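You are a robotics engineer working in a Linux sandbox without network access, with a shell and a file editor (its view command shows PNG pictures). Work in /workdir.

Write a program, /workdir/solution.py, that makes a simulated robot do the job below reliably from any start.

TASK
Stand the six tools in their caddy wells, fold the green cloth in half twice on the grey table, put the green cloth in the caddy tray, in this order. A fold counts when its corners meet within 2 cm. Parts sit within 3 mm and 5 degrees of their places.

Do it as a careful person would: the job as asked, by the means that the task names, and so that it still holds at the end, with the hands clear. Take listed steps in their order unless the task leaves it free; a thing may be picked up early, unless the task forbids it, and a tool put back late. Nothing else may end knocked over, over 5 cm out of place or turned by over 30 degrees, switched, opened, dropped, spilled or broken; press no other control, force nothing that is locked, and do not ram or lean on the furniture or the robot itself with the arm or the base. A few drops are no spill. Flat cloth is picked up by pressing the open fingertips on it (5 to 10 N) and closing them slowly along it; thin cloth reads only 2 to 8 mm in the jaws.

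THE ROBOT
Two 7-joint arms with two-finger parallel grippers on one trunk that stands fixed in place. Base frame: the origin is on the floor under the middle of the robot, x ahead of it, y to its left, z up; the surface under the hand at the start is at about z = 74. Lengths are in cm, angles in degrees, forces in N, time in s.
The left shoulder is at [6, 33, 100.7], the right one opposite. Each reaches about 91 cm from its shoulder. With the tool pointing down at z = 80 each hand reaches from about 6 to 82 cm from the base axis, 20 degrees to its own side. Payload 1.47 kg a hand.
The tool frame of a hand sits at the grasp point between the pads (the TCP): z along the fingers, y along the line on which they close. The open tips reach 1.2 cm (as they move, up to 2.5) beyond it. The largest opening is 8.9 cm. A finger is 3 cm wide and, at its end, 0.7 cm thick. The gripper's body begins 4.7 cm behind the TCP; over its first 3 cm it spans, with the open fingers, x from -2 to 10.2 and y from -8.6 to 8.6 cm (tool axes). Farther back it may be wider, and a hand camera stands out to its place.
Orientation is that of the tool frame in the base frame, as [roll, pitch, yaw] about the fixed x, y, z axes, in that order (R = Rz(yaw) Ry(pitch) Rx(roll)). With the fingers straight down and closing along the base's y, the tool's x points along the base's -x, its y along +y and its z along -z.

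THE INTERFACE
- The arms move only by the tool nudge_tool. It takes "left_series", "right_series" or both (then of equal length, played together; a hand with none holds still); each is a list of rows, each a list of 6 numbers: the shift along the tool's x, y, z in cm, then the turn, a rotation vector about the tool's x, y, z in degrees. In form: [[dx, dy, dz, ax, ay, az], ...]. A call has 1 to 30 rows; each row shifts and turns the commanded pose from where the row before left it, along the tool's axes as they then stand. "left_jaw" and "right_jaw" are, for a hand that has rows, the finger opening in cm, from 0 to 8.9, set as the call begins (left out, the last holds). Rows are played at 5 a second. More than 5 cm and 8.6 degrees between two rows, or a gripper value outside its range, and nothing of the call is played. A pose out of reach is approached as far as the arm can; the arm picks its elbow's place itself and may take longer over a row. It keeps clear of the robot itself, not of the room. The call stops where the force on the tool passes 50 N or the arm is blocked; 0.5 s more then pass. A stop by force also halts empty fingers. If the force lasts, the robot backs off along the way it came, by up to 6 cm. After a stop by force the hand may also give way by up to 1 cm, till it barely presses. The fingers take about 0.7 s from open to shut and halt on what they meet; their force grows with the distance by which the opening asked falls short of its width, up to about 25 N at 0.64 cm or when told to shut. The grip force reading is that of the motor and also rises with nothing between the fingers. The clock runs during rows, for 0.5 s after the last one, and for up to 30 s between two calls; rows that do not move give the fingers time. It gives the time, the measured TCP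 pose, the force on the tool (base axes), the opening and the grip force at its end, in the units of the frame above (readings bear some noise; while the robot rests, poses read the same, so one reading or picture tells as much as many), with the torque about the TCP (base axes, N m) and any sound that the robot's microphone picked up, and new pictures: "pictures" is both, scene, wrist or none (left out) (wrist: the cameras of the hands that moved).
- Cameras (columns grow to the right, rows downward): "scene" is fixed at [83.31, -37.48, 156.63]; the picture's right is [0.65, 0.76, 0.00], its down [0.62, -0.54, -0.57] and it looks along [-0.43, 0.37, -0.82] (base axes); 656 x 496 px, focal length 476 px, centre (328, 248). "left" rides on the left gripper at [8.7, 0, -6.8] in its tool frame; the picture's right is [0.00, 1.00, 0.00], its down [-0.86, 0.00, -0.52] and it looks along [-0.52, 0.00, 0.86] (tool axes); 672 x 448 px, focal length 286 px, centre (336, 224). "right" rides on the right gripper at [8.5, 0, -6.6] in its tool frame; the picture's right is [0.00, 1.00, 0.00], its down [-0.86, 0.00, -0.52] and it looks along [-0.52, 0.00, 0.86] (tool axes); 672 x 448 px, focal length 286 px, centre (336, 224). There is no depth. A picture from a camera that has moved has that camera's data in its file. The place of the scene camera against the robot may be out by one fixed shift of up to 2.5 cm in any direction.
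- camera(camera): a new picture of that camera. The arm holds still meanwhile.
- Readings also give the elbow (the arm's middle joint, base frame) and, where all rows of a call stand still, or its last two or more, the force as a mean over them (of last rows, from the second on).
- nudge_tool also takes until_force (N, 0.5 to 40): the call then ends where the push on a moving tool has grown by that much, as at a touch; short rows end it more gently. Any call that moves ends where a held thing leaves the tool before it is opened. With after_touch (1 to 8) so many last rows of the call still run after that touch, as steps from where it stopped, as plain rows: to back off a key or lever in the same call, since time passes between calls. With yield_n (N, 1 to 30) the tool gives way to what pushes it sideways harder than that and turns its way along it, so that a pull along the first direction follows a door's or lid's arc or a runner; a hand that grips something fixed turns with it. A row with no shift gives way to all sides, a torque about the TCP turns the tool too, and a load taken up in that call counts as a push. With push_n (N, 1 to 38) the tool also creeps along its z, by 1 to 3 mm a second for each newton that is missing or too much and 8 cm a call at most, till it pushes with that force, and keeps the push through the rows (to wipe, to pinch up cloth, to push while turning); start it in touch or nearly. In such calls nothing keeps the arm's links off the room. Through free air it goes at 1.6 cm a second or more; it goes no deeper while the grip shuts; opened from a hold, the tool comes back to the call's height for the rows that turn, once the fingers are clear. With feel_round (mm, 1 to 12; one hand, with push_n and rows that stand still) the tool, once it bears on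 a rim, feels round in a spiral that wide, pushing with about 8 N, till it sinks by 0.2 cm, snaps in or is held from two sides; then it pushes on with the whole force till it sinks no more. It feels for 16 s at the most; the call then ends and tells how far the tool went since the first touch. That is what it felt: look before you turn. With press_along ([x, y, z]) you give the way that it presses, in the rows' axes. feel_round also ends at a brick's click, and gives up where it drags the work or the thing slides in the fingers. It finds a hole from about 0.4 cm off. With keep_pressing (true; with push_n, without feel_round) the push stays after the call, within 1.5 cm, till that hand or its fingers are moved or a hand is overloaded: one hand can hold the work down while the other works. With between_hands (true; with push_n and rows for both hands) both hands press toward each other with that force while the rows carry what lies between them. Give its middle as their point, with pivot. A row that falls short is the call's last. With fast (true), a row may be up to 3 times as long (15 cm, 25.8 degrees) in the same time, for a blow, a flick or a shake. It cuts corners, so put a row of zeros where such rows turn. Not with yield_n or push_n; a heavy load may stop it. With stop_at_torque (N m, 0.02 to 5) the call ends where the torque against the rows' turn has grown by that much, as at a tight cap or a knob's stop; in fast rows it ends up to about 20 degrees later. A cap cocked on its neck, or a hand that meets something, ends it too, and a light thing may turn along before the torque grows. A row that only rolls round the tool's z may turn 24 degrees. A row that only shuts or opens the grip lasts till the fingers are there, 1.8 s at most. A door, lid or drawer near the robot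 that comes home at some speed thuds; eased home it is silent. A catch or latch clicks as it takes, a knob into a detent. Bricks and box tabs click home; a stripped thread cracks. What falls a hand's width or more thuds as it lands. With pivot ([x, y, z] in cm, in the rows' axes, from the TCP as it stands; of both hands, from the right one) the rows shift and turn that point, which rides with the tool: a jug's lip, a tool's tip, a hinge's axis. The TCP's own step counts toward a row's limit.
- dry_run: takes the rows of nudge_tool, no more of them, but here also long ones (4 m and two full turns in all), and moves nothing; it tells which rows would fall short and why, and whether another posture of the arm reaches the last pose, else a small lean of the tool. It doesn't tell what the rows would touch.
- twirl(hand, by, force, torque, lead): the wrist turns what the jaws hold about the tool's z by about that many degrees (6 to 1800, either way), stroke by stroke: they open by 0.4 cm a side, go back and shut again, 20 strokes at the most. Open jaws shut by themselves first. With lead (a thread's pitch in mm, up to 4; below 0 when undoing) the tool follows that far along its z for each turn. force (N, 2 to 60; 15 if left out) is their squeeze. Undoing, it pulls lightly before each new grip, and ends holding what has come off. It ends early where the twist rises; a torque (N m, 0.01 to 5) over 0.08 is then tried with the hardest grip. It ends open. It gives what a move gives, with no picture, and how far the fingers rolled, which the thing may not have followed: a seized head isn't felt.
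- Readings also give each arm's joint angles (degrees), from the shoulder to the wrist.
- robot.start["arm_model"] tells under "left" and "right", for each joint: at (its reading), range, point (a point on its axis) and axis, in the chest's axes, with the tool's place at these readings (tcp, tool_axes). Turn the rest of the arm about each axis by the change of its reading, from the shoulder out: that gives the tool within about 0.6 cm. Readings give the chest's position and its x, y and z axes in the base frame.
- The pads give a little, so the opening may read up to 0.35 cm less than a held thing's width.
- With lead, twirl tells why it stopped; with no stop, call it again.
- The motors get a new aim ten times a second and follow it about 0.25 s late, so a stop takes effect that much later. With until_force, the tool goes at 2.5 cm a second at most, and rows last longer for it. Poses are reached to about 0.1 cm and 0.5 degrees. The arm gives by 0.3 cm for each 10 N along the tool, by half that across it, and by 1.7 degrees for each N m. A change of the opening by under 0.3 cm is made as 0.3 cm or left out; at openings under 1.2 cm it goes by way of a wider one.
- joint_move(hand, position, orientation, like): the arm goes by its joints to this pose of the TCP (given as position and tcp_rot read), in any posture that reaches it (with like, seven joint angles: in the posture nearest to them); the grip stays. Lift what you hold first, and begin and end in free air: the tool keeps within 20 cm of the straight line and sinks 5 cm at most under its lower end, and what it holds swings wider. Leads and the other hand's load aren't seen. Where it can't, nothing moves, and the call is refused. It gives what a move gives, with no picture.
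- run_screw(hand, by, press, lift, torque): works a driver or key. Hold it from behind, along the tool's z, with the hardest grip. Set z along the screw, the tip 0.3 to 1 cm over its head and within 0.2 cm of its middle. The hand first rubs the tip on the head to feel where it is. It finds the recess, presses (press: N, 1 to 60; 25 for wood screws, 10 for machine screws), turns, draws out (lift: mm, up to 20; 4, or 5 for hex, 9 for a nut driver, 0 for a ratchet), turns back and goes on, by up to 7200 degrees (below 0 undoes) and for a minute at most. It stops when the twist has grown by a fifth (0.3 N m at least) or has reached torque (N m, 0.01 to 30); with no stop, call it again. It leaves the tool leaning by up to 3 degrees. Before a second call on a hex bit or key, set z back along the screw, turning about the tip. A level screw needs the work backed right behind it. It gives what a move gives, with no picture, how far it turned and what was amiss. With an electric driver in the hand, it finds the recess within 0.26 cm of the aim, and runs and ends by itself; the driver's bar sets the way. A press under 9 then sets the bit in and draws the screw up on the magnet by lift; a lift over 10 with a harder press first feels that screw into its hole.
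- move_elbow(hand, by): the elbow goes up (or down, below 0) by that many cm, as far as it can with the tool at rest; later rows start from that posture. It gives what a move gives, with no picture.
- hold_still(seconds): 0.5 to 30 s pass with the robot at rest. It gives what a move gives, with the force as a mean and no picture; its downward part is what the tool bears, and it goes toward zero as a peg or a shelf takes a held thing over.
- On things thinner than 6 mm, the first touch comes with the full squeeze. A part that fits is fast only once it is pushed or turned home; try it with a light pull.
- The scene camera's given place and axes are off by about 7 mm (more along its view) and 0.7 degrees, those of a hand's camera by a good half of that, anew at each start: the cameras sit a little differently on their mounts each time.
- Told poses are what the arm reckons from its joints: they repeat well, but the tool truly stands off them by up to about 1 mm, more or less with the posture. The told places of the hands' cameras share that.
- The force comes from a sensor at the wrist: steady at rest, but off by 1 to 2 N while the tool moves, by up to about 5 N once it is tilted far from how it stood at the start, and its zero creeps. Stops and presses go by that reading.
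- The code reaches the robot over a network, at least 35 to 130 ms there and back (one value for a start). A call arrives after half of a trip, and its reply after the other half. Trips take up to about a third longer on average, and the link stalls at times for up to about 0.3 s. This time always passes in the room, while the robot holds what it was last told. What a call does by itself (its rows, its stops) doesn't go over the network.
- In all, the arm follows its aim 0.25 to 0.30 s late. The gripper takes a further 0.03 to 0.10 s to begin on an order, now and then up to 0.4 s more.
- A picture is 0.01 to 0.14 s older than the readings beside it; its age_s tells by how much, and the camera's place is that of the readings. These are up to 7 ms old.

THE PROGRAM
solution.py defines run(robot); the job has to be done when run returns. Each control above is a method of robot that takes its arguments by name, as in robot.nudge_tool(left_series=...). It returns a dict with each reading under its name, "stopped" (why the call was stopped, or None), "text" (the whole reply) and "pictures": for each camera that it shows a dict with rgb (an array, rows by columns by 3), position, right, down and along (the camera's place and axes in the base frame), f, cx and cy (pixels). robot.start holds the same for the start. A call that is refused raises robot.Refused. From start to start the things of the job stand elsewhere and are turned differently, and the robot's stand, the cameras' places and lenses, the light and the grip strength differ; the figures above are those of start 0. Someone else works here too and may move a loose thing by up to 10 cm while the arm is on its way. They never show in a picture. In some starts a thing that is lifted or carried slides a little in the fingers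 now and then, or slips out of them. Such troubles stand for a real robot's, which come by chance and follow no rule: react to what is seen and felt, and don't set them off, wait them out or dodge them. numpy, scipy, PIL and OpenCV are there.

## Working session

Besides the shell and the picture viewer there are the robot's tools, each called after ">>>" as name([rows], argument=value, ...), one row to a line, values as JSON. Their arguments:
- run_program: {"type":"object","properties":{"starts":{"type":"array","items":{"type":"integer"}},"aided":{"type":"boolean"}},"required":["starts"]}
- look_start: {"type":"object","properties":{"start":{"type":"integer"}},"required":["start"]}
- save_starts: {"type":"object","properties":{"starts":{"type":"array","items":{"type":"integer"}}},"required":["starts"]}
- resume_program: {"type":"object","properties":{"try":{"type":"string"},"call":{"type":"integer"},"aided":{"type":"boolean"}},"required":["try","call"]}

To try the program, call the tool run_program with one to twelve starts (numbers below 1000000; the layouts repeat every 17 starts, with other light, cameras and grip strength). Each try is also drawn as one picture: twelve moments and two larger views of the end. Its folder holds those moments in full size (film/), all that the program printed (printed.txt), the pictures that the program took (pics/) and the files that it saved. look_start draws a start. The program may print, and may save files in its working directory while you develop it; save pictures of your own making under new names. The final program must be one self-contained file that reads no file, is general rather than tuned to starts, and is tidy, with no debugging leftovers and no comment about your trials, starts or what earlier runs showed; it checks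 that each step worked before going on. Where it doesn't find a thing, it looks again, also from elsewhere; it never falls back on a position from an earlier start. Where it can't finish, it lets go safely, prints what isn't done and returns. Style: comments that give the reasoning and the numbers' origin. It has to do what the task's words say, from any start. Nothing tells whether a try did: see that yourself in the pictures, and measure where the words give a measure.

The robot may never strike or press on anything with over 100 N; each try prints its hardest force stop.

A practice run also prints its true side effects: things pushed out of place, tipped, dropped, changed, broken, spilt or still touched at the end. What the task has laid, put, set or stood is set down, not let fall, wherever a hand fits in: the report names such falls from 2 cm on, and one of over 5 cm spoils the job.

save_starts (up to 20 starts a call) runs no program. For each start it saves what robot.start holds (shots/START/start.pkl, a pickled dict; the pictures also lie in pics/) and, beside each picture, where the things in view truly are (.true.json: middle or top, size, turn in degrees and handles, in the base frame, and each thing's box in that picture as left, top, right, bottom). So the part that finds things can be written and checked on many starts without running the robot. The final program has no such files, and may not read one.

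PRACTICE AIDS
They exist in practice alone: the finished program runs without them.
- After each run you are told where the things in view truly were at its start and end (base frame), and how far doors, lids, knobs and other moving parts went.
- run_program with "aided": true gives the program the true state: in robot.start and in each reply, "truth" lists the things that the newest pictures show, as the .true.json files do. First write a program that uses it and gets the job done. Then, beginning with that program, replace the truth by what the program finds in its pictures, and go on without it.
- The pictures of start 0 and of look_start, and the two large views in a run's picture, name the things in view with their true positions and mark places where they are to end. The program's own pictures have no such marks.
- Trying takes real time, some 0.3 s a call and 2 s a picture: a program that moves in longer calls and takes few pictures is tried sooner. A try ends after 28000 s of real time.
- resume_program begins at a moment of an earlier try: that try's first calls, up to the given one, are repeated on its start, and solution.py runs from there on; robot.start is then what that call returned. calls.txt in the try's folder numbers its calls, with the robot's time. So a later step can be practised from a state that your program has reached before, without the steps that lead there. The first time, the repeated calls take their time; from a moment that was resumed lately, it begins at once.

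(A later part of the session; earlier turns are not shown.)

View /workdir/viz/a.png

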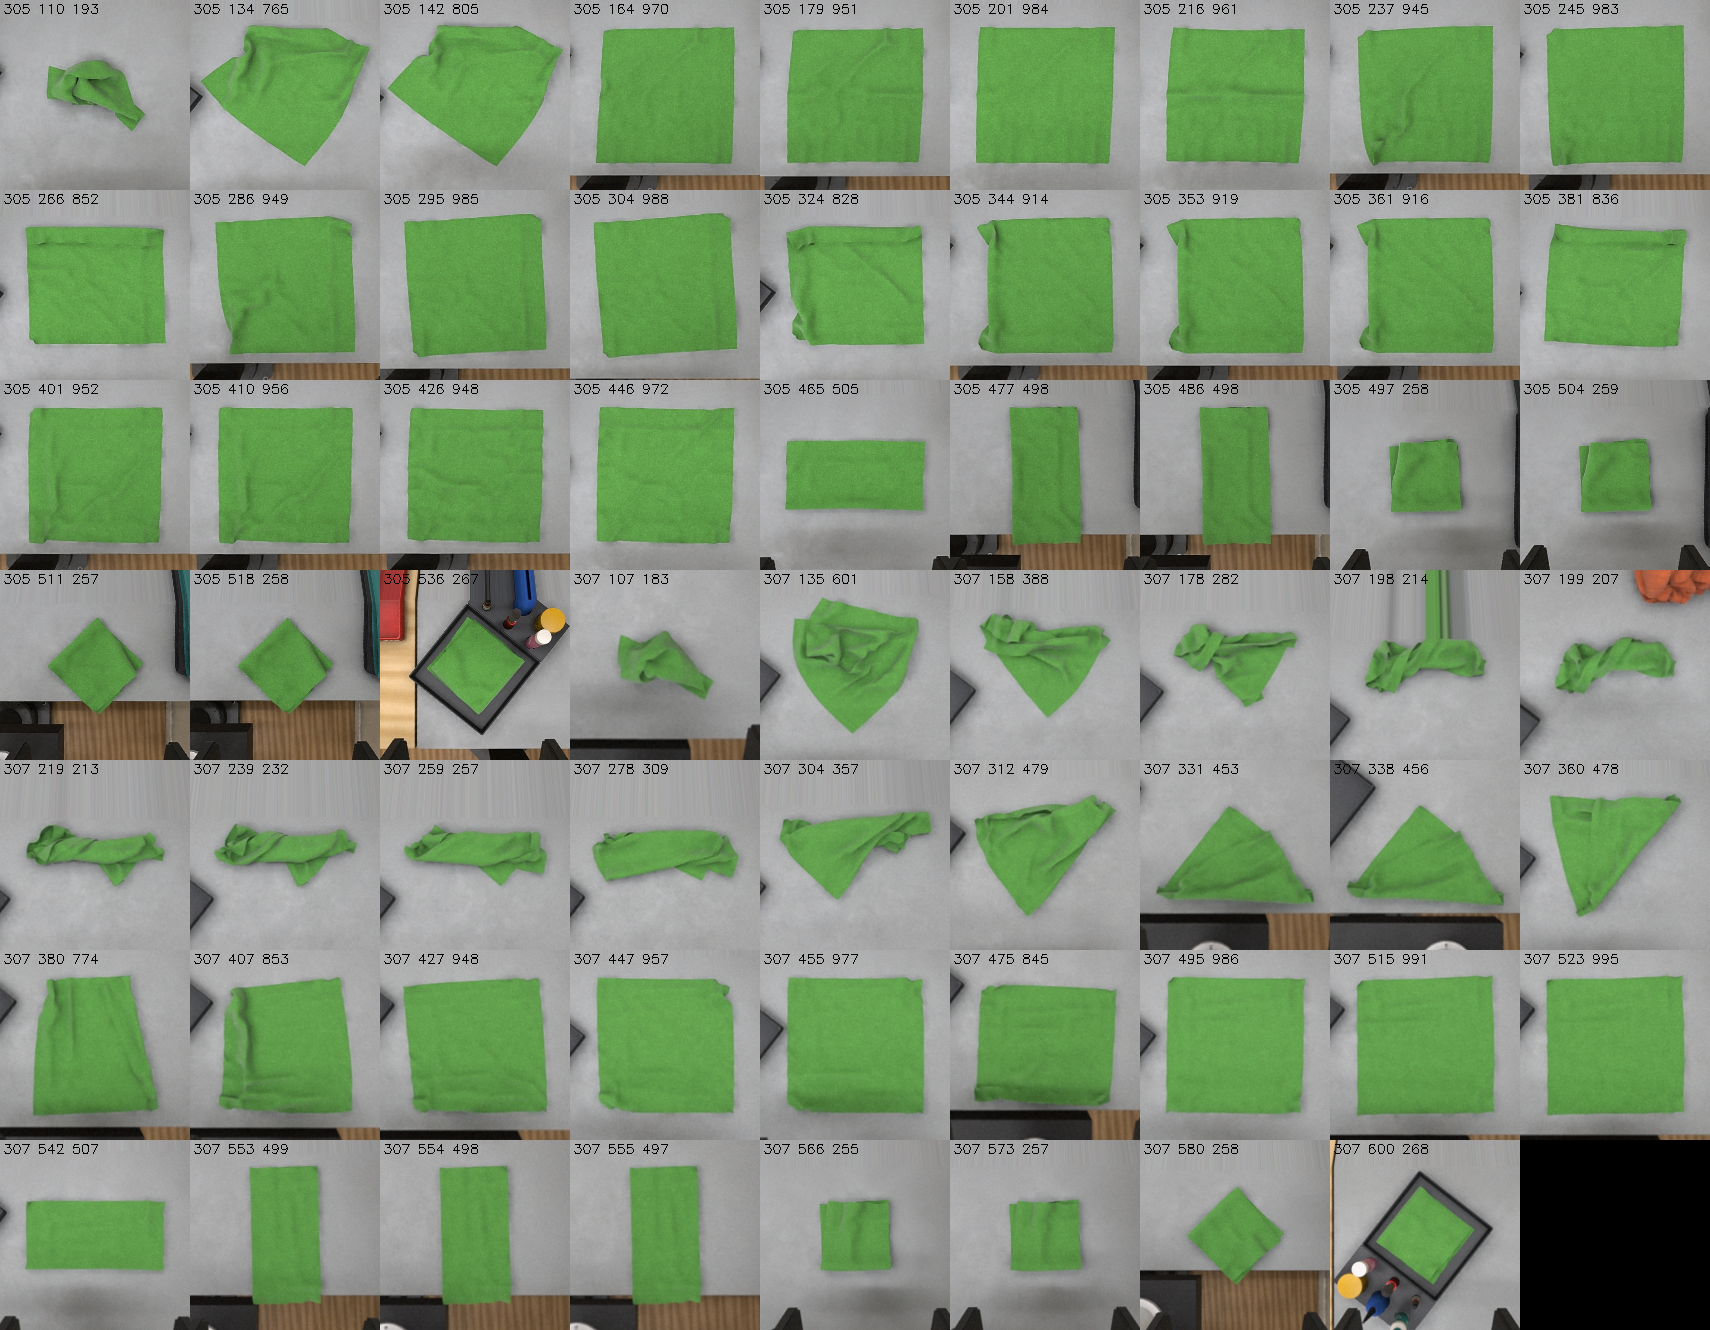

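```bash
cd /workdir; ls; wc -l src/*.py; cat src/cloth_do.py
```

```text
dev
pics
runs
shots
sol_053.py
solution.py
src
src_014
src_025
src_029
src_036
src_045
src_048
src_049
src_050
src_051
src_052
src_053
start0
viz
   173 src/caddy.py
   797 src/cloth_do.py
   145 src/cloth_see.py
    27 src/main.py
   252 src/motion.py
   326 src/tool_do.py
   213 src/tool_see.py
   111 src/view.py
   160 src/work.py
  2204 total


# ---------------------------------------------------------------------------
# Handling the cloth
# ---------------------------------------------------------------------------

AHEAD = np.array([1.0, 0.0])
RIGHT = np.array([0.0, -1.0])
LAY_YAWS = {"left": (0, 180), "right": (-330, -160)}  # the cameras keep off the caddy
STAND_BY = pose((34, 14), 102, 90)
EMPTY = 0.09  # fingers that close further than this have lost the cloth


class ClothHands:
    """Pinching, carrying and letting go, in the free part of the table to the right of the caddy."""

    def __init__(self, place):
        self.place, self.arms = place, place.arms
        self.held = {}  # for each hand that holds the cloth, the opening from which it pinched
        self.measure_room()
        self.where = np.array([45.0, self.line - 18])  # where to look for the cloth
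        self.laid_at = None                            # the x of the side that was held last
        self.edge = None                               # the x of the table's near edge, once it has been felt

    def measure_room(self):
        """The cloth is laid ahead of x = start and to the right of y = line.

        The left hand has to pass the caddy 3 cm inside that line, leaning over it where its arm is too short.
        """
        place = self.place
        self.balls = np.vstack([place.caddy.rim()] + [tool.balls() for tool in place.tools if tool.foot is not None])
        self.start = max(place.table.near + 4, 25)
        self.line = min(place.caddy.corners()[:, 1].min() - 2.8, -11)
        while min(hand_clearance(in_reach("left", pose((x, self.line - 3), TABLE + 1, yaw)), 3, self.balls)
                  for x in self.start + np.arange(0, 36, 2) for yaw in (0, 90, 180)) < 1.2:
            self.line -= 0.5
        log('work area', self.start, self.line)  # DEV

    def look(self, folds=0):
        """The cloth's outline from straight above, by the right hand's camera; whole, if that can be had."""
        place, z = self.place, (112.0, 104.0, 98.0)[folds]
        elsewhere = [(45, self.line - 22), place.caddy.middle, (62, self.line - 22), (42, self.line - 45)]
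        for attempt in range(6):
            for hand in HANDS:
                place.straighten(hand)
            outside = place.caddy.outside(self.where)
            if outside < 6 or self.where[1] > -12:
                place.park("left")
            elif self.arms.pose("left")[1] < STAND_BY[1] - 3:
                place.go(left=place.way_to("left", STAND_BY))
            view = place.look("right", aimed(on_level(self.where, TABLE), z, -180, tilt=18, off=17))
            outline = Outline(view, (TABLE if outside > 0 else FLOOR) + 0.12 * 2 ** folds)
            if outline.area > 40:
                self.where = outline.middle
                if outline.whole or attempt >= 2:
                    return outline
                z = min(z + 6, 118)
            elif elsewhere:
                self.where, z = np.array(elsewhere.pop(0)), 114
        raise GiveUp("I can't find the cloth")

    def was_held(self, point):
        return self.laid_at is not None and abs(point[0] - self.laid_at) < 6

    def pinch_pose(self, hand, point, closing, opening, partner=None, level=TABLE, shift=(0, 0)):
        """The best pose for a pinch at the point that closes along the heading: its merit, and the pose.

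        Out of easy reach the hand leans, but only about the closing line, so that both fingers
        bear on the cloth; they do so with their inner corners then. `partner` is the other
        hand's point, and `shift` how far this one is to slide.
        """
        side = towards(closing + 90)
        side *= np.sign(side @ (point - SHOULDER[hand][:2]))
        options = []
        for turn in (90, -90):
            yaw, room = free_yaw(hand, point, closing + turn)
            for lean in range(0, 30, 2):
                p = pose(point + 1.3 * min(lean / 6, 1) * side, level, yaw, lean * side)
                if reach_left_over(hand, p) > 1:
                    break
            way = np.linspace(p, p + pose(shift, 0, 0), 1 + int(np.linalg.norm(shift)))
            clearance = min(hand_clearance(q, opening, self.balls) for q in way)
            merit = -0.08 * lean - 0.15 * max(35 - room, 0) - 10 * max(0.8 - clearance, 0)
            merit -= 5 * max(1 - reach_left_over(hand, p), 0) + 5 * max(1 - self.place.table.inside(point), 0)
            merit -= 2 * max(18.5 - dist(point - 8.6 * towards(yaw), SHOULDER[OTHER[hand]][:2]), 0)  # the camera's room
            if partner is not None:
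                # Neither the camera nor the forearm may come near the other hand.
                merit -= 0.4 * max(19 - dist(point - 8 * towards(yaw), partner), 0)
                arm = np.linspace(SHOULDER[hand][:2], point, 20)
                merit -= 0.7 * max(15 - np.linalg.norm(arm - partner, axis=1).min(), 0)
                yaw += wrap(-90 - heading(SIDE[hand] * (partner - point)))
            # To come side by side with the other, the hand shouldn't have to twist the cloth.
            options.append((merit - 0.01 * abs(yaw - np.clip(yaw, *LAY_YAWS[hand])), p))
        return max(options, key=lambda option: option[0])

    def touch_down(self, poses, before, opening):
        """Set the open fingers on the cloth at the poses (by hand), if it still lies as the outline `before` shows."""
        place = self.place
        between, ways = np.mean([p[:2] for p in poses.values()], axis=0), {}
        for hand, p in poses.items():
            # Two hands do their turning 7 cm farther out, where their cameras can't meet.
            out = pose(p[:2] + 7 * unit(p[:2] - between), CLEAR, p[3], p[4:])
            way = place.way_to(hand, out)
            ways[hand] = [in_reach(hand, q, 1) for q in (way[0], out, at_height(p, CLEAR), at_height(p, TABLE + 11))]
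        place.go(**ways, jaw=opening, rest=1, look=True)
        for hand, p in poses.items():
            self.check_unmoved(hand, before, p[:2])
        DEV_pinch(self, poses)  # DEV
        self.sink(poses, opening)

    def check_unmoved(self, hand, before, point):
        if before.agreement(Outline(self.place.view(hand), before.z), point) < 0.75:
            raise Setback("the cloth isn't where it was")

    def sink(self, poses, opening):
        arms = self.arms
        over = {hand: at_height(p, p[2] + 2.5) for hand, p in poses.items()}
        arms.move(**over, jaw=opening, step=1.5, until_force=4)
        if any(dist(arms.pose(hand)[:2], p[:2]) > 0.6 or arms.pose(hand)[2] > p[2] + 3.5 for hand, p in over.items()):
            raise Setback("a hand doesn't get to the cloth")
        depth = 0.5 + TIP - finger_tips(opening)
        arms.move(**{hand: at_height(p, p[2] - depth) for hand, p in poses.items()}, step=0.45, until_force=3)

    def slide(self, shifts, push):
        """Move the hands over the table while they press on it."""
        self.arms.move(**{hand: self.arms.pose(hand) + pose(shift, 0, 0) for hand, shift in shifts.items()},
                       step=0.6, push_n=push)

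    def pinch(self, poses, before, tries, slack=None, slowly=False, thickest=OPEN):
        """Pinch the cloth up, with each (opening, push) of the tries in turn till the fingers hold it.

        Empty fingers shut to under 0.15 cm; cloth keeps them 0.2 or more apart.
        With `slack`, each hand first slides that far.
        """
        arms = self.arms
        self.touch_down(poses, before, tries[0][0])
        for attempt, (opening, push) in enumerate(tries, 1):
            if attempt > 1:
                self.sink(poses, opening)
            arms.stay(poses, 2, push_n=push)
            if slack:
                self.slide({hand: slack[hand] for hand in poses}, push)
            for jaw in (*np.arange(opening - 0.5, 1.4, -0.5), 0) if slowly else (0,):
                arms.stay(poses, 1, jaw=jaw, push_n=push)
            log('  GRIP', opening, push, *[arms.gap(hand) for hand in poses])  # DEV
            missed = [hand for hand in poses if not 0.18 <= arms.gap(hand) <= thickest]
            if missed:
                # Opened on the cloth, the fingers spread out again what they've gathered.
                missed = list(poses) if attempt == len(tries) else missed
                arms.stay(missed, 1, jaw=opening, push_n=push)
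            arms.move(**{hand: at_height(arms.pose(hand), p[2] + 1.5) for hand, p in poses.items()}, step=1)
            self.held.update({hand: opening for hand in poses if hand not in missed and arms.gap(hand) >= EMPTY})
            poses = {hand: p for hand, p in poses.items() if hand not in self.held}
            if not poses:
                return
        if self.held:
            self.press_open(6)
        self.rise(poses)
        raise Setback("the fingers didn't get a good pinch")

    def carry(self, **move):
        """A move with the cloth in the fingers."""
        self.place.go(**move)
        self.check_grip()

    def check_grip(self):
        if any(self.arms.gap(hand) < EMPTY for hand in self.held):
            raise Setback("the cloth slipped out")

    def rise(self, hands, by=4.0, way=(0, 0)):
        poses = {hand: in_reach(hand, self.arms.pose(hand) + pose(way, by, 0), 1) for hand in hands}
        self.arms.move(**poses, step=1.5)

    def release(self, way=(0, 0), opening=3.0):
        """Open, draw the fingers off the cloth along `way`, and rise."""
        hands, self.held = list(self.held), {}
        if hands:
            self.arms.stay(hands, jaw=opening)
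            self.rise(hands, 0.2, way)
            self.rise(hands)

    def press_open(self, push, strokes=None):
        """Let go by undoing the pinch: the fingers open while they bear on the cloth, and may stroke it flat."""
        arms, held = self.arms, self.held
        arms.move(**{hand: at_height(arms.pose(hand), TABLE - 0.5) for hand in held}, step=0.45, until_force=1.5)
        arms.stay(held, 1, push_n=push)
        arms.stay(held, 1, jaw=max(held.values()), push_n=push)
        self.held = {}
        if strokes:
            self.slide(strokes, 2)
        self.rise(held)

    def put_down(self):
        """After a setback: set down what is still held, so that it doesn't fall, and let go."""
        arms, ways = self.arms, {}
        for hand in self.held:
            p = arms.pose(hand)
            if p[2] > TABLE + 4 and arms.gap(hand) >= EMPTY:
                xy = np.array([self.start + 6, self.line - 5 - 15 * (hand == "right" and len(ways))])
                high = TABLE + 44 if self.place.caddy.outside(p[:2]) < 4 else p[2]
                # It sinks with a drag toward the robot, so that it isn't crumpled.
                ways[hand] = [in_reach(hand, pose(*way, p[3]))
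                              for way in ((p, high), (xy + 20 * AHEAD + 3 * RIGHT, high), (xy, TABLE + 2))]
                self.where, self.laid_at = xy + 10 * AHEAD, None
        if len(ways) == 1:
            empty = OTHER[next(iter(ways))]
            arms.move(**{empty: self.place.way_to(empty, PARKED[empty])})
        if ways:
            arms.move(**ways, step=3)
        self.release()

    def lift_side_by_side(self, x, y, z, spare):
        """Bring the left hand up to x, y, z and the right one beside it, `spare` closer; returns their yaws."""
        left, right = self.arms.pose("left"), self.arms.pose("right")
        apart, turn = dist(left[:2], right[:2]), wrap(-90 - heading(right[:2] - left[:2]))
        yaws = {hand: np.clip(p[3] + turn, *LAY_YAWS[hand]) for hand, p in zip(HANDS, (left, right))}
        ways = {"left": [], "right": []}
        for share, rise in ((0, 0.3), (0.25, 0.7), (0.5, 1), (0.75, 1), (1, 1)):
            xy = left[:2] + share * ((x, y) - left[:2])
            # The robot keeps its hands 19.5 cm apart.
            reach = max(apart - spare, min(apart, 20)) * towards(-90 - (1 - share) * turn)
            for hand, p, point in zip(HANDS, (left, right), (xy, xy + reach)):
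                there = pose(point, p[2] + rise * (z - p[2]), p[3] + share * (yaws[hand] - p[3]))
                ways[hand].append(in_reach(hand, there))
        self.carry(**ways, step=3, rest=1)
        return yaws

    def lay(self, ends, yaws, way, path, step):
        """Carry the cloth along a path of (distance from the hands' ends along `way`, height, lean)."""
        ways = {hand: [in_reach(hand, pose(xy + on * way, z, yaws[hand], -lean * way)) for on, z, lean in path]
                for hand, xy in ends.items()}
        self.carry(**{hand: poses[0] for hand, poses in ways.items()}, step=3, rest=2)
        self.carry(**{hand: poses[1:] for hand, poses in ways.items()}, step=step)

    def shift_into_reach(self, outline, point):
        """The least shift of the cloth, on the free table, that lets the left hand work upright at the point."""
        shifts = np.array(list(itertools.product(np.arange(-30, 31, 1.5), repeat=2)))
        edge, there = outline.points[::10] + shifts[:, None], point + shifts
        outside = self.place.caddy.outside
        swept = np.min([outside(edge - share * shifts[:, None]).min(axis=1) for share in (0, 0.3, 0.6)], axis=0)
        trouble = np.maximum([np.linalg.norm(there - SHOULDER["left"][:2], axis=1) - 70,
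                              5 - outside(there),
                              30 * (min(2, outside(outline.points).min()) - swept),
                              3 * (2 - self.place.table.inside(edge).min(axis=1)),
                              3 * (edge[..., 0].max(axis=1) - self.start - 42)], 0)
        return shifts[np.argmin(np.linalg.norm(shifts, axis=1) + 4 * trouble.sum(axis=0))]

    def drag(self, outline, shift):
        """Slide the cloth over the table under two fingers, which press near the edge that leads."""
        way, options = unit(shift), []
        for on, aside in itertools.product(np.arange(-4, 24, 1.5), (0, -3, 3)):
            point = outline.centre + on * way + aside * across(way)
            if outline.covers(point + 2.8 * towards(np.arange(0, 360, 45)).T).all():
                options.append((on - abs(aside), point))
        for _, point in sorted(options, key=lambda option: -option[0]):
            merit, p = self.pinch_pose("right", point, heading(way) + 90, 3, shift=shift)
            if merit > -3:
                log('  DRAG', shift)  # DEV
                self.touch_down({"right": p}, outline, 3)
                self.arms.stay(["right"], 2, push_n=5)
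                self.slide({"right": shift}, 5)
                self.rise(["right"])
                self.where, self.laid_at = outline.middle + shift, self.laid_at and self.laid_at + shift[0]
                return True
< truncated lines 296-566 >
...  spots = [(tip.point + 3 * tip.inward, tip.inward, min(tip.doubt, 3)) for tip in outline.corners]
        spots += [(edge + 3 * unit(outline.centre - edge), outline.centre - edge, 6) for edge in outline.points[::20]]
        for point, inward, doubt in spots:
            level, ring = caddy.level(point), point + 3 * towards(np.arange(0, 360, 45)).T
            if outline.covers(point) and all(caddy.level(spot) == level for spot in ring):
                for turn in (90, 50, 130):
                    merit, p = hands.pinch_pose("right", point, heading(inward) + turn, 4.2, level=level)
                    if merit > -4:
                        options.append((merit - doubt + 0.5 * self.chance.normal(), p))
        if not options:
            raise GiveUp("I can't get at the cloth")
        p = max(options, key=lambda option: option[0])[1]
        log('  FETCH')  # DEV
        hands.place.park("left")
        hands.pinch({"right": p}, outline, ON_A_HEAP)
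        # By a corner it hangs 42 cm deep.
        hands.carry(right=in_reach("right", at_height(p, TABLE + 45)), step=3)
        end = np.array([hands.start + 7, hands.line - 4])
        path = [(on, TABLE + z, 0) for on, z in ((-40, 45), (-40, 39), (-20, 17), (-2, 2), (0, 1))]
        hands.lay({"right": end}, {"right": np.clip(p[3], -300, -240)}, -RIGHT, path, step=3)
        hands.press_open(3)
        hands.where, hands.laid_at, self.widest = end + 18 * RIGHT, None, 0.0


# ---------------------------------------------------------------------------
# Folding the cloth and putting it in the tray
#
# Lifted by its middle line, the cloth's halves hang together; laid down with a
# drag, their corners trail together.
# ---------------------------------------------------------------------------

# The opening and the push for the first fold, taken in turn when a pinch fails.
FOLD_PINCHES = ((3.8, 9), (3.6, 10), (4.5, 8))
# Two layers read up to this. A thicker pinch has gathered more on one side than on the other and shifts the crease.
TWO_LAYERS = 0.4
LAST_REDO = 1650  # s on the robot's clock, after which a rough fold is no longer undone
TIME_UP = 2200    # s, after which nothing more is tried
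DIAGONAL = 21.8   # of the twice folded cloth, whose bends take up 0.3 cm of each side
EDGE_Y = -55.5    # where the right hand gets under the table's edge: the robot's platform ends at y = -48
FAR_PARKED = pose((22, 62), 104, 150)


class ClothWork:
    def __init__(self, place):
        self.place, self.arms = place, place.arms
        self.hands = ClothHands(place)
        self.spreading = Spreading(self.hands)
        self.folds, self.fold_way = 0, RIGHT  # the folds made so far, and the way that the last one faces
        self.rough = False                    # whether a fold was kept although it didn't look true
        self.patted = False                   # whether the four corners have been pressed down
        self.fold_pinches = itertools.cycle(FOLD_PINCHES)

    def middle_line(self, box):
        """The middles of the open cloth's left and right sides."""
        log('  square', np.array([heading(box.way), box.length, box.width, box.misfit]), *DEV_square(self, box.middle, box.way))  # DEV
        corners = box.corners()[0]
        ends = []
        for side, (near, far) in ((-1, corners[:2, 1]), (1, corners[:1:-1, 1])):
            # Ripples lie where it was held, so the middle is reckoned from the end that trailed.
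            held = sum(end * self.hands.was_held(box.to_base((0, end * box.width / 2))) for end in (-1, 1))
            along = (near + far) / 2 + 0.15 + 0.45 * held * max(CLOTH - (far - near), 0)
            ends.append(box.to_base((box.edge(0, side, along, 2.5), along)))
        DEV_aim(self, ends)  # DEV
        return ends

    def lay_fold(self, ends, yaws, way):
        """Lay the hanging halves along `way`, so that the hands end at `ends`, and let go.

        They hang 14 cm. An 8 cm drag on their edges turns both backward, and the lean tips the fold over forward.
        """
        path = ((-26, 17.5, 0), (-25, 14.2, 0), (-17, 12.3, 0), (-13.5, 11, 0), (-2, 1.8, 20), (0, 0.8, 20))
        self.hands.lay(ends, yaws, way, [(on, TABLE + z, lean) for on, z, lean in path], step=2)
        self.hands.release(2.5 * way, opening=1.5)
        self.hands.where, self.hands.laid_at = np.mean(list(ends.values()), axis=0) - 7 * way, None
        self.folds, self.fold_way = self.folds + 1, way

    def fold_once(self, outline, box, lenient):
        """Both hands lift the middle line by its ends."""
        hands, ends = self.hands, self.middle_line(box)
        line = unit(ends[1] - ends[0])
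        opening, push = next(self.fold_pinches)
        merits, poses = zip(*(hands.pinch_pose(hand, end + 1.3 * SIDE[hand] * line, heading(line) + 90, opening, other)
                              for hand, end, other in zip(HANDS, ends, ends[::-1])))
        log('  fold merits', merits)  # DEV
        if min(merits) < -2.5:
            shift = hands.shift_into_reach(outline, ends[0])
            if np.linalg.norm(shift) < 1 or not hands.drag(outline, shift):
                self.spreading.step(outline, box)
            return
        self.spreading.ridged = True
        thickest = OPEN if lenient else TWO_LAYERS
        hands.pinch(dict(zip(HANDS, poses)), outline, [(opening, push)], slowly=True, thickest=thickest)
        apart = dist(self.arms.pose("left")[:2], self.arms.pose("right")[:2]) - 0.2
        x, y = max(hands.start + 6, 39 + 0.4 * (hands.line + 11)), hands.line - 3
        yaws = hands.lift_side_by_side(x + 26, y, TABLE + 17.5, spare=0.2)
        self.lay_fold({"left": np.array([x, y]), "right": np.array([x, y - apart])}, yaws, -AHEAD)
        hands.laid_at = x

    def at_edge(self, end, inward, overhang):
        """Where to grip, if the cloth's `end` hangs about that far over the table's edge, at the right place."""
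        if self.hands.edge is None:
            self.hands.feel_edge()
        over = self.hands.edge - end[0]
        point = end + inward * (over - 0.2) / max(inward[0], 0.1)
        log('  at edge', over, heading(inward), point)  # DEV
        if abs(over - overhang) < 0.4 and abs(heading(inward)) < 12 and abs(point[1] - EDGE_Y) < 2.5:
            return point
        return None

    def fold_again(self, outline, box):
        """Take one short side by its faces and carry it over onto the other."""
        hands, way = self.hands, -across(box.way)
        line = 5.5 - box.length / 2  # held farther from them, the open corners tuck under
        far = box.to_base((line, box.edge(1, -1, line, 4)))
        end = far - (CLOTH - 0.2) * way  # reckoned from the other end, since an overhang droops
        point = self.at_edge(end, way, 1.75)
        if point is None:
            middle = (far + end) / 2 - line * box.way
            goal = np.array([hands.edge - 1.65 + (CLOTH - 0.2) / 2, EDGE_Y - line])
            hands.tow(outline, way, 8.5, [middle, goal], [0, -wrap(heading(way))])
            self.fold_way = -RIGHT
            return
        yaw = hands.take_overhang(outline, point, way, layers=2)
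        # The fingertips go round the middle line: how far on and how high (in radii), how far aside, and the
        # lean. The creased side droops beside them; they come down from that side, so that it's laid out flat.
        middle = (far + end) / 2
        radius = dist(middle, point)
        arc = ((-0.9, 0.35, 0, 45), (-0.55, 0.75, 0.25, 15), (0, 0.97, 1.25, -20), (0.5, 0.82, 2.5, -40),
               (0.79, 0.54, 2.5, -40), (0.92, 0.3, 0.25, -40), (0.99, 0.14, 0, -40))
        hands.carry(right=[pose(middle + on * radius * way + aside * box.way, TABLE + z * radius, yaw, lean * way)
                           for on, z, aside, lean in arc], step=2, rest=1)
        hands.release(4 * way, opening=2)
        hands.where, self.folds, self.fold_way, self.patted = middle + CLOTH / 4 * way, 2, -way, False

    def tray_plan(self, hang):
        """The best way to lay the cloth, which hangs so deep by its four corners, along a diagonal of the tray.

        Its lower tip is drawn in over the rim, which turns that tip backward, and the hand ends by the wells.
        Layers that bend at the fingers slide on each other. So the cloth is laid the same way up as it was
        gripped, and the hand leans toward it as far as there's room.
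        """
        hands, caddy, options = self.hands, self.place.caddy, []
        tray = caddy.to_base(TRAY_MIDDLE)
        for side, lean, low in itertools.product((45, 135), (40, 30, 20, 10, 0), (1.6, 2.1, 2.6)):
            way = towards(caddy.yaw + side)
            tip, yaw = tray - DIAGONAL / 2 * way, free_yaw("right", tray, heading(way) - 90)[0]
            # From where the tip is to lie: the distance, the height over the tray's floor and the share of the lean.
            path = ((-7, hang + 3.5, 0), (-6.5, hang + 0.6, 0), (-2, hang + 0.3, 0), (2, hang - 0.8, 0.3),
                    (7, hang - 5, 0.7), (hang - 4.8, 6.3, 1), (hang - 0.7 * low, low, 1), (hang + 1, low + 2, 1))
            poses = [in_reach("right", pose(tip + on * way, FLOOR + z, yaw, -share * lean * way), 1.5)
                     for on, z, share in path]
            clearance = min(hand_clearance(p, 1.8, hands.balls) for p in poses[-3:])
            room = min(yaw_room("right", wrist(p), yaw) for p in poses)
            merit = 8 * min(clearance, 0.6) + 0.15 * min(room, 30) - 0.3 * low
            merit -= 0.04 * (poses[-1][4:] @ way) + 0.1 * abs(poses[-1][4:] @ across(way))
            merit -= 0.03 * np.linalg.norm(poses[0][4:]) + sum(max(1 - reach_left_over("right", p), 0) for p in poses)
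            options.append((merit, poses, way))
        return max(options, key=lambda option: option[0])[1:]

    def put_in_tray(self, outline, box):
        """Grip the four corners by their faces, so that they stay together, and lay the cloth in the tray."""
        place, hands = self.place, self.hands
        way = unit(box.way - across(box.way))  # from the corners to the cloth's former middle
        end = box.to_base(box.corner(1, -1)[0]) - DIAGONAL * way
        if not self.patted:
            # A corner that was once creased curls up, by up to 2 cm.
            self.patted = True
            hands.pat(outline, end, way)
            return
        point = self.at_edge(end, way, 2.8)
        if point is None:
            # While it turns, its corners keep off the shirts that lie on the right.
            turn, goal = -wrap(heading(way)), np.array([hands.edge - 2.6 + 9.5, EDGE_Y])
            start = end + 9.5 * way
            via = (start + goal) / 2 - abs(turn) / 30 * RIGHT
            hands.tow(outline, way, 6, [start, via, goal], [0, 0.45 * turn, turn])
            self.fold_way = towards(45)
            return
        place.check_caddy()
        hands.measure_room()
        hang = DIAGONAL - dist(point, end)
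        poses, drawn = self.tray_plan(hang)
        place.go(left=place.way_to("left", FAR_PARKED))
        yaw = hands.take_overhang(outline, point, way, layers=4)
        high = CLEAR + hang
        lift = ((1.5, 4, 50), (5, 11, 25), (9, 18, 5), (12, 23, 0), (14, high - TABLE, 0))
        hands.carry(right=[pose(point + on * way, TABLE + z, yaw, lean * way) for on, z, lean in lift], step=2)
        # With the elbow out, as it is from the grip, the arm wouldn't get across to the tray.
        place.raise_elbow("right")
        via = pose((46, -22), high, np.clip(poses[0][3], -270, -150))
        over = in_reach("right", pose(poses[0], high, poses[0][3]), 1.5)
        hands.carry(right=[via, over, poses[0]], step=2.5, turn=6, rest=4)
        hands.carry(right=poses[1:-1], step=1.5, rest=1)
        DEV_shot(self, 'laid')  # DEV
        self.arms.stay(["right"], jaw=1.8)
        hands.held = {}
        place.go(right=[poses[-1], at_height(poses[-1], CLEAR)], step=1.5)
        hands.where, self.fold_way = place.caddy.to_base(TRAY_MIDDLE), towards(heading(drawn) + 225)

    def looks_true(self, outline, box):
        """Whether the folded cloth's outline is that of layers whose corners lie together.

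        A layer that ends 1.2 cm short leaves the other 0.6 cm longer than the 15.9 cm of
        a true half. One that lies askew widens the open side and notches its corner.
        """
        _, blunt, sides = box.corners()
        log('** sides', self.folds, sides, blunt, DEV_layers(self, box))  # DEV
        if outline.points[:, 0].min() < self.place.table.near + 0.5:
            return True  # it droops over the table's edge, and was measured before it was slid there
        if self.folds == 1:
            return (np.abs(sides[1::2] - 15.9).max() < 0.6 and sides[0] < 32.8 and blunt[:2].max() < 0.85
                    and outline.area < 517)
        return np.abs(sides - 16.1).max() < 1.05

    def keeps_folds(self, outline, box, lenient):
        """Whether to go on with the cloth as it lies folded."""
        if np.abs(box.size - (CLOTH / 2, CLOTH / self.folds)).max() > 2.5 or box.misfit > 3.2:
            return False
        local = self.place.caddy.to_own(outline.points) - TRAY_MIDDLE
        if self.in_caddy(box) and np.abs(local).max() > TRAY_HALF + 1.5:
            return False  # it hangs over the tray's rim
        true = self.looks_true(outline, box)
        self.rough |= not true
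        return true or lenient

    def in_caddy(self, box):
        return self.place.caddy.outside(box.middle) < 0

    def step(self, setbacks):
        """Look at the cloth and do what it needs next; returns whether it lies folded in the tray."""
        outline = self.hands.look(self.folds)
        box = outline.box(self.fold_way)
        lenient = self.arms.time() > LAST_REDO
        DEV_state(self, outline, box)  # DEV
        # After three setbacks running, the cloth is laid out anew.
        if self.folds and (setbacks >= 3 or not self.keeps_folds(outline, box, lenient)):
            self.folds, self.fold_way, self.rough, box = 0, RIGHT, False, outline.box(RIGHT)
        if self.folds == 2 and self.in_caddy(box):
            return True
        if self.folds == 2:
            self.put_in_tray(outline, box)
        elif self.folds == 1:
            self.fold_again(outline, box)
        elif setbacks < 3 and self.spreading.lies_open(outline, box, lenient):
            self.fold_once(outline, box, lenient)
        else:
            self.spreading.step(outline, box)
        return False

    def run(self):
        setbacks = 0
        while self.arms.time() < TIME_UP and setbacks < 12:
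            try:
                for hand in HANDS if setbacks > 1 else ():
                    self.place.straighten(hand, anyway=True)
                if self.step(setbacks):
                    return
                setbacks = 0
            except Setback as setback:
                log('SETBACK', setback)  # DEV
                setbacks += 1
                self.hands.put_down()
        raise GiveUp("the cloth won't lie as it should")
```

```bash
cd /workdir; sed -n 262,545p src/cloth_do.py
```

```text
                self.rise(["right"])
                self.where, self.laid_at = outline.middle + shift, self.laid_at and self.laid_at + shift[0]
                return True
        return False

    def stroke_out(self, outline, corner, inward):
        """Turn out a corner that is turned in on top: the shut fingers skim the cloth toward it and press it flat."""
        arms = self.arms
        p = self.pinch_pose("right", corner + 5.5 * inward, heading(inward), 0, shift=-5 * inward)[1]
        self.touch_down({"right": p}, outline, 0)
        start = arms.pose("right") + pose((0, 0), 0.2, 0)
        end = start - pose(4.9 * inward, 0, 0)
        arms.move(right=[start, end], step=0.6, rest=1)
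        arms.move(right=at_height(end, TABLE - 0.5), step=0.3, until_force=3)
        arms.stay(["right"], 5, push_n=10)
        self.rise(["right"])

    def pat(self, outline, corner, inward):
        """Press a corner flat with the shut fingers."""
        p = self.pinch_pose("right", corner + 1.6 * inward, heading(inward), 0)[1]
        self.touch_down({"right": p}, outline, 0)
        self.arms.stay(["right"], 4, push_n=8)
        self.rise(["right"])

    def feel_edge(self):
        """Touch the table's near edge with the side of the shut fingers, 1.5 cm from their middle.

        It's rounded, so the camera places it to half a centimetre only.
        """
        place = self.place
        before = pose((place.table.near - 4.5, EDGE_Y), TABLE - 1.8, -180)
        way = place.way_to("right", in_reach("right", at_height(before, CLEAR)))
        place.go(right=way + [at_height(before, TABLE + 3)], jaw=0)
        place.go(right=before, step=1.5, until_force=4)
        if self.arms.move(right=before + pose((5, 0), 0, 0), step=0.3, until_force=2):
            raise Setback("I can't feel the table's edge")
        self.edge = self.arms.pose("right")[0] + 1.5
        log('** edge', self.edge, place.table.near)  # DEV
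        place.go(right=[before, at_height(before, TABLE + 5)], step=3)

    def tow(self, outline, way, opening, points, turns):
        """Slide the folded cloth under the right hand from the first point through the others, turned so far at each.

        Cloth grips cloth better than it does the table, so the layers go as one. The fingers
        stand wide apart along `way`, about the cloth's middle, so that the turn doesn't kink it.
        """
        def room(yaw):
            return min(yaw_room("right", point, yaw + turn) for point, turn in zip(points, turns))

        yaw = max(heading(way) + 90 + 180 * np.arange(-4, 2), key=room)
        self.touch_down({"right": in_reach("right", pose(points[0], TABLE, yaw), 1)}, outline, opening)
        self.arms.stay(["right"], push_n=4)
        z = self.arms.pose("right")[2]
        self.arms.move(right=[pose(point, z, yaw + turn) for point, turn in zip(points[1:], turns[1:])],
                       step=1.2, turn=5, push_n=4)
        self.rise(["right"])
        self.where, self.laid_at = points[-1], None

    def take_overhang(self, outline, point, way, layers):
        """Grip by its faces what hangs over the table's edge, with the fingertips at the point and facing `way`.

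        The lower finger comes up from under the drooping cloth, and then stays put while the other one closes.
        Returns the hand's yaw, at which its camera keeps off the robot's platform.
        """
        arms, place = self.arms, self.place
        yaw = free_yaw("right", point + 15 * way, heading(way) + 90)[0]

        def lower_tip_at(on, z, opening=6.0, lean=68):
            along, up = towards(lean - 90), towards(lean)
            on, z = np.array([on, z]) + opening / 2 * up + (TIP - finger_tips(opening)) * along
            return pose(point + on * way, TABLE + z, yaw, lean * way)

        place.go(right=place.way_to("right", lower_tip_at(4, 14, lean=10)), jaw=6, rest=1, look=True)
        self.check_unmoved("right", outline, point + 5 * way)
        place.go(right=[lower_tip_at(-2.5, 8, lean=40), lower_tip_at(-4.5, 1.5)], step=3)
        if not arms.move(right=[lower_tip_at(-4.5, -3), lower_tip_at(-0.2, -3), lower_tip_at(-0.1, -0.1)],
                         step=1.2, until_force=4):
            arms.move(right=[arms.pose("right") - pose(5 * way, 0, 0), lower_tip_at(-5.5, 8, lean=40)], step=2)
            raise Setback("a finger met the table's edge")
        for opening in (3.7, 1.5, 0):
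            arms.move(right=lower_tip_at(0, 0, opening), jaw=opening, step=1.2, rest=2 * (opening == 0))
        DEV_shot(self, 'gripped %d' % layers)  # DEV
        # Flat layers read 0.13 cm each; a hem that has curled under adds as much again.
        if not 0.09 * layers < arms.gap("right") < 0.18 * layers:
            arms.move(right=lower_tip_at(0, 0.1, 3), jaw=3, step=1.2)
            arms.move(right=[lower_tip_at(-5, 1, 3), lower_tip_at(-5, 10, 3, 20)], step=2)
            raise Setback("the fingers didn't get all layers flat")
        self.held = {"right": 3.0}
        return yaw


# ---------------------------------------------------------------------------
# Spreading the cloth
#
# Cloth that hangs and is then laid down with a drag lies flat, and its own
# corners trail. So the heap is lifted by two tips and laid, then by the side
# that trailed, till it lies open.
# ---------------------------------------------------------------------------

# A finger that stands on a thick part keeps the other off the cloth, so each try is wider and harder.
ON_A_HEAP = ((3.5, 6), (4.5, 10), (6, 12))
DOG_EAR = 0.95  # a corner that looks so blunt is turned in, by 2 cm or more


class Hold:
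    """A way to take the cloth with both hands: at two tips of its outline, or by the straight side between them."""

    def __init__(self, hands, outline, a, b):
        self.hands, self.tips = hands, {"left": a, "right": b}
        self.apart, self.along = dist(a.point, b.point), unit(b.point - a.point)
        self.edge, self.inward = outline.between(a, b)
        bulge = np.abs((self.edge - a.point) @ self.inward).max()
        self.by_side = 26 < self.apart < CLOTH + 2.5 and bulge < 2.2
        # Best is one whole side of the cloth; a tip that was held last may be only a fold.
        self.worth = 0.15 * min(self.apart, 2 * CLOTH - self.apart)
        self.worth += self.by_side * (2 + 2 * np.exp(-((self.apart - CLOTH) / 2.5) ** 2 - (bulge / 2) ** 2))
        self.worth -= sum(0.7 * min(tip.doubt, 3) + 1.5 * hands.was_held(tip.point) for tip in (a, b))
        if self.by_side and outline.area < 0.7 * CLOTH ** 2 and hands.was_held(a.point) and hands.was_held(b.point):
            self.worth -= 4  # a doubled cloth stays doubled for as long as it's held by its crease
        if self.by_side and outline.area > 0.85 * CLOTH ** 2:
            # An edge that is turned in opens only where it trails, so the cloth is held across its shorter way.
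            self.worth += np.clip(CLOTH - 0.5 - Box(outline.points, self.inward).length, 0, 1.5)

    def plan(self, shift=np.zeros(2)):
        """How easy the harder pinch and both are, and their poses, were the cloth shifted so."""
        find = self.side_pose if self.by_side else self.tip_pose
        merits, poses = zip(*(find(hand, self.tips[hand], self.tips[OTHER[hand]], shift) for hand in HANDS))
        return min(merits), sum(merits), dict(zip(HANDS, poses))

    def tip_pose(self, hand, tip, other, shift):
        """A pinch just inside a tip, best with its crease nearly along the line that halves the tip.

        A crease across the tip stays in the cloth as a dog-ear, so such a pinch is set deeper.
        """
        options = []
        for turn in (25, -25, 0, 45, -45, 70, -70, 90):
            depth = np.clip(0.6 + 1.9 / np.tan(np.radians(tip.angle / 2)), 2.7 + abs(turn) / 60, 4.3)
            point, partner = tip.point + depth * tip.inward + shift, other.point + 3 * other.inward + shift
            merit, p = self.hands.pinch_pose(hand, point, heading(tip.inward) + 90 + turn, 3.5, partner)
            options.append((merit - 1.5 * ((abs(turn) - 20) / 70) ** 2, p))
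        return max(options, key=lambda option: option[0])

    def side_pose(self, hand, tip, other, shift):
        """A pinch that closes along the edge, so that it doesn't turn the edge in, and spares the corner.

        The two are 23 cm apart; a sharp tip is made of two layers and gets the wider berth.
        """
        onward = SIDE[hand] * self.along
        inset = (self.apart - 23) * np.clip(0.5 + (other.angle - tip.angle) / 250, 0.35, 0.65)
        on_edge = self.edge[np.abs((self.edge - tip.point) @ onward - inset) < 1.5].mean(axis=0) + shift
        for depth in (0.8, 1.8):
            point, partner = on_edge + depth * self.inward, on_edge + 23 * onward
            merit, p = self.hands.pinch_pose(hand, point, heading(onward), 3.2, partner)
            if np.linalg.norm(p[4:]) < 3 or p[4:] @ self.inward > 0:
                break
        return merit, p


class Spreading:
    def __init__(self, hands):
        self.hands, self.arms = hands, hands.arms
        self.chance = np.random.default_rng(0)
        self.widest, self.luck, self.drags = 0.0, 0.0, 0
        self.allowed = 1.15  # by how much ripples may shorten a side of the open cloth
        self.stroked = []    # how blunt the dog-ear was before each stroke since the last lay
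        self.ridged = False  # whether it was pinched since the last lay; the ridge would spoil another pinch

    def lies_open(self, outline, box, lenient):
        if outline.area < 0.92 * CLOTH ** 2 or np.abs(box.size - CLOTH).max() > 1.5 or box.misfit > 2.5:
            return False
        _, blunt, sides = box.corners()
        log('   flaw', sides, blunt, self.allowed)  # DEV
        return lenient or not self.ridged and blunt.max() < DOG_EAR and CLOTH - sides.min() < self.allowed

    def dog_ear(self, outline, box):
        """The bluntest of the corners that trailed, if it's turned in: how blunt, where, and the way into the cloth."""
        if outline.area > 0.85 * CLOTH ** 2 and np.abs(box.size - CLOTH).max() < 4:
            corners, blunt, _ = box.corners()
            for k in np.argsort(-blunt):
                if DOG_EAR <= blunt[k] < 3 and not self.hands.was_held(box.to_base(corners[k])):
                    return blunt[k], box.to_base(corners[k]), -unit(np.sign(corners[k]) @ box.axes)
        return None

    def step(self, outline, box):
        """Lay the cloth out once more, or first turn out a dog-ear, or bring the cloth to where both hands can."""
        hidden = None
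        if ear := self.dog_ear(outline, box):
            blunt, corner, inward = ear
            log('  EAR', blunt, corner, self.stroked)  # DEV
            # One that a stroke leaves as it was lies underneath, kept by its crease. Then the cloth is turned over.
            if self.stroked and abs(blunt - self.stroked[-1]) < 0.3:
                hidden = corner
            elif len(self.stroked) < 3:
                self.stroked.append(blunt)
                self.hands.stroke_out(outline, corner, inward)
                return
        # Lays that open it no further may keep the same fold in it, so then the choice is varied.
        self.luck = 0.0 if outline.area > self.widest + 30 else min(self.luck + 0.25, 1.5)
        self.widest = max(self.widest, outline.area)
        hold, poses, shift = self.choose(outline, hidden)
        self.drags = self.drags + 1 if shift is not None else 0
        if shift is not None and self.hands.drag(outline, shift):
            return
        # Each lay of a cloth that is open already may turn a corner in, so less is asked each time.
        self.allowed = min(self.allowed + 0.15 * (outline.area > 0.92 * CLOTH ** 2), 1.6)
        self.stroked, self.ridged = [], False
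        if shift is not None or hold is None:
            self.fetch(outline)
        else:
            self.lay_out(outline, hold, poses, turn_over=hidden is not None)

    def choose(self, outline, trailing):
        """The hold that promises most, its poses, and the shift that the cloth needs first, if any.

        The point `trailing`, if one is given, should end on the side that trails.
        """
        hands, options = self.hands, []
        on_caddy = hands.place.caddy.outside(outline.points).min() < -3
        for a, b in itertools.permutations([] if on_caddy else outline.corners, 2):
            if dist(a.point, b.point) > 19 and abs(wrap(heading(b.point - a.point) + 100)) < 100:
                hold = Hold(hands, outline, a, b)
                worth = hold.worth + self.luck * self.chance.normal()
                if trailing is not None and hold.by_side and (trailing - a.point) @ hold.inward > CLOTH / 2:
                    worth += 10
                least, ease, poses = hold.plan()
                if least > -4:
                    options.append((worth + ease, hold, poses, None))
                if ease < -2 and self.drags < 2:
                    shift = hands.shift_into_reach(outline, poses["left"][:2])
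                    least, ease, poses = hold.plan(shift)
                    if least > -4 and np.linalg.norm(shift) > 2:
                        options.append((worth + ease - 1.5 - 0.05 * np.linalg.norm(shift), hold, poses, shift))
        for o in sorted(options, key=lambda o: -o[0])[:3]: log('  hold', '%.1f' % o[0], o[1].tips['left'].point, o[1].tips['right'].point, o[1].by_side, '%.1f' % o[1].worth, o[3])  # DEV
        return max(options, key=lambda option: option[0], default=(0, None, None, None))[1:]

    def lay_out(self, outline, hold, poses, turn_over):
        """Hang the cloth taut between the hands and lay it away from the robot or toward it."""
        hands, arms = self.hands, self.arms
        if hold.by_side:
            # The inner fingers would pull the edge taut between them and slip, so it's given slack.
            slack = {hand: 1.2 * SIDE[hand] * hold.along for hand in HANDS}
            hands.pinch(poses, outline, ((3.2, 6), (4.2, 8)), slack)
        else:
            hands.pinch(poses, outline, ON_A_HEAP)
        overhang = 5.2 if hold.by_side else 3.0
        # Held by a side it's laid the same way up as a rule, else that side stays turned in.
        way = -1 if hold.by_side and (hold.inward @ across(hold.along) > 0) != turn_over else 1
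        y = hands.line - overhang
        yaws = hands.lift_side_by_side(hands.start + (4 if way > 0 else 22), y, TABLE + 35, 0.5 if hold.by_side else 2)
        wide = arms.pose("right")
        wide[1] = y - 44
        arms.move(right=wide, step=0.35, until_force=1.5)
        hands.check_grip()
        apart = dist(arms.pose("left")[:3], arms.pose("right")[:3]) - 0.6
        # Held along a side it hangs 30 cm deep, held across (38 cm apart) 22 cm. Then it
        # will lie as a triangle, and the left hand has to get at its corner again.
        hang = np.interp(apart, (31, 38), (29.5, 23))
        way = -1 if apart > 28.5 else way
        log('STRETCH', apart, arms.gap('left'), arms.gap('right'), way, 'side' if hold.by_side else 'tips', 'FLIP' * turn_over)  # DEV
        x = hands.start + (hang + 4) * (way > 0)
        path = [(-hang - 4, hang + 2), (-hang - 1, hang - 1), (-hang / 2, hang / 2 - 0.5), (0, 3.3)]
        ends = {"left": np.array([x, y]), "right": np.array([x, y - apart])}
        hands.lay(ends, yaws, way * AHEAD, [(on, TABLE + z, 0) for on, z in path], step=2.5)
        # Each corner sticks down out of its pinch. Set down with a move toward the other hand, it's laid outward.
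        landing = ((2, {"left": 0.8, "right": 3.3}), (0, {"left": 0.6, "right": 0.6}))
        hands.carry(**{hand: [in_reach(hand, pose(ends[hand] + sway * RIGHT, TABLE + z[hand], yaws[hand]))
                              for sway, z in landing] for hand in HANDS}, step=1)
        hands.press_open(3, {hand: 1.5 * way * AHEAD - SIDE[hand] * (overhang - 2.7) * RIGHT for hand in HANDS})
        hands.where, hands.laid_at = np.array([x - way * hang / 2, y - apart / 2]), x

    def fetch(self, outline):
        """With the right hand alone, lift the cloth by a tip and draw it out toward the left hand."""
        hands, caddy, options = self.hands, self.hands.place.caddy, []
        spots = [(tip.point + 3 * tip.inward, tip.inward, min(tip.doubt, 3)) for tip in outline.corners]
        spots += [(edge + 3 * unit(outline.centre - edge), outline.centre - edge, 6) for edge in outline.points[::20]]
        for point, inward, doubt in spots:
            level, ring = caddy.level(point), point + 3 * towards(np.arange(0, 360, 45)).T
            if outline.covers(point) and all(caddy.level(spot) == level for spot in ring):
                for turn in (90, 50, 130):
                    merit, p = hands.pinch_pose("right", point, heading(inward) + turn, 4.2, level=level)
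                    if merit > -4:
                        options.append((merit - doubt + 0.5 * self.chance.normal(), p))
        if not options:
            raise GiveUp("I can't get at the cloth")
```

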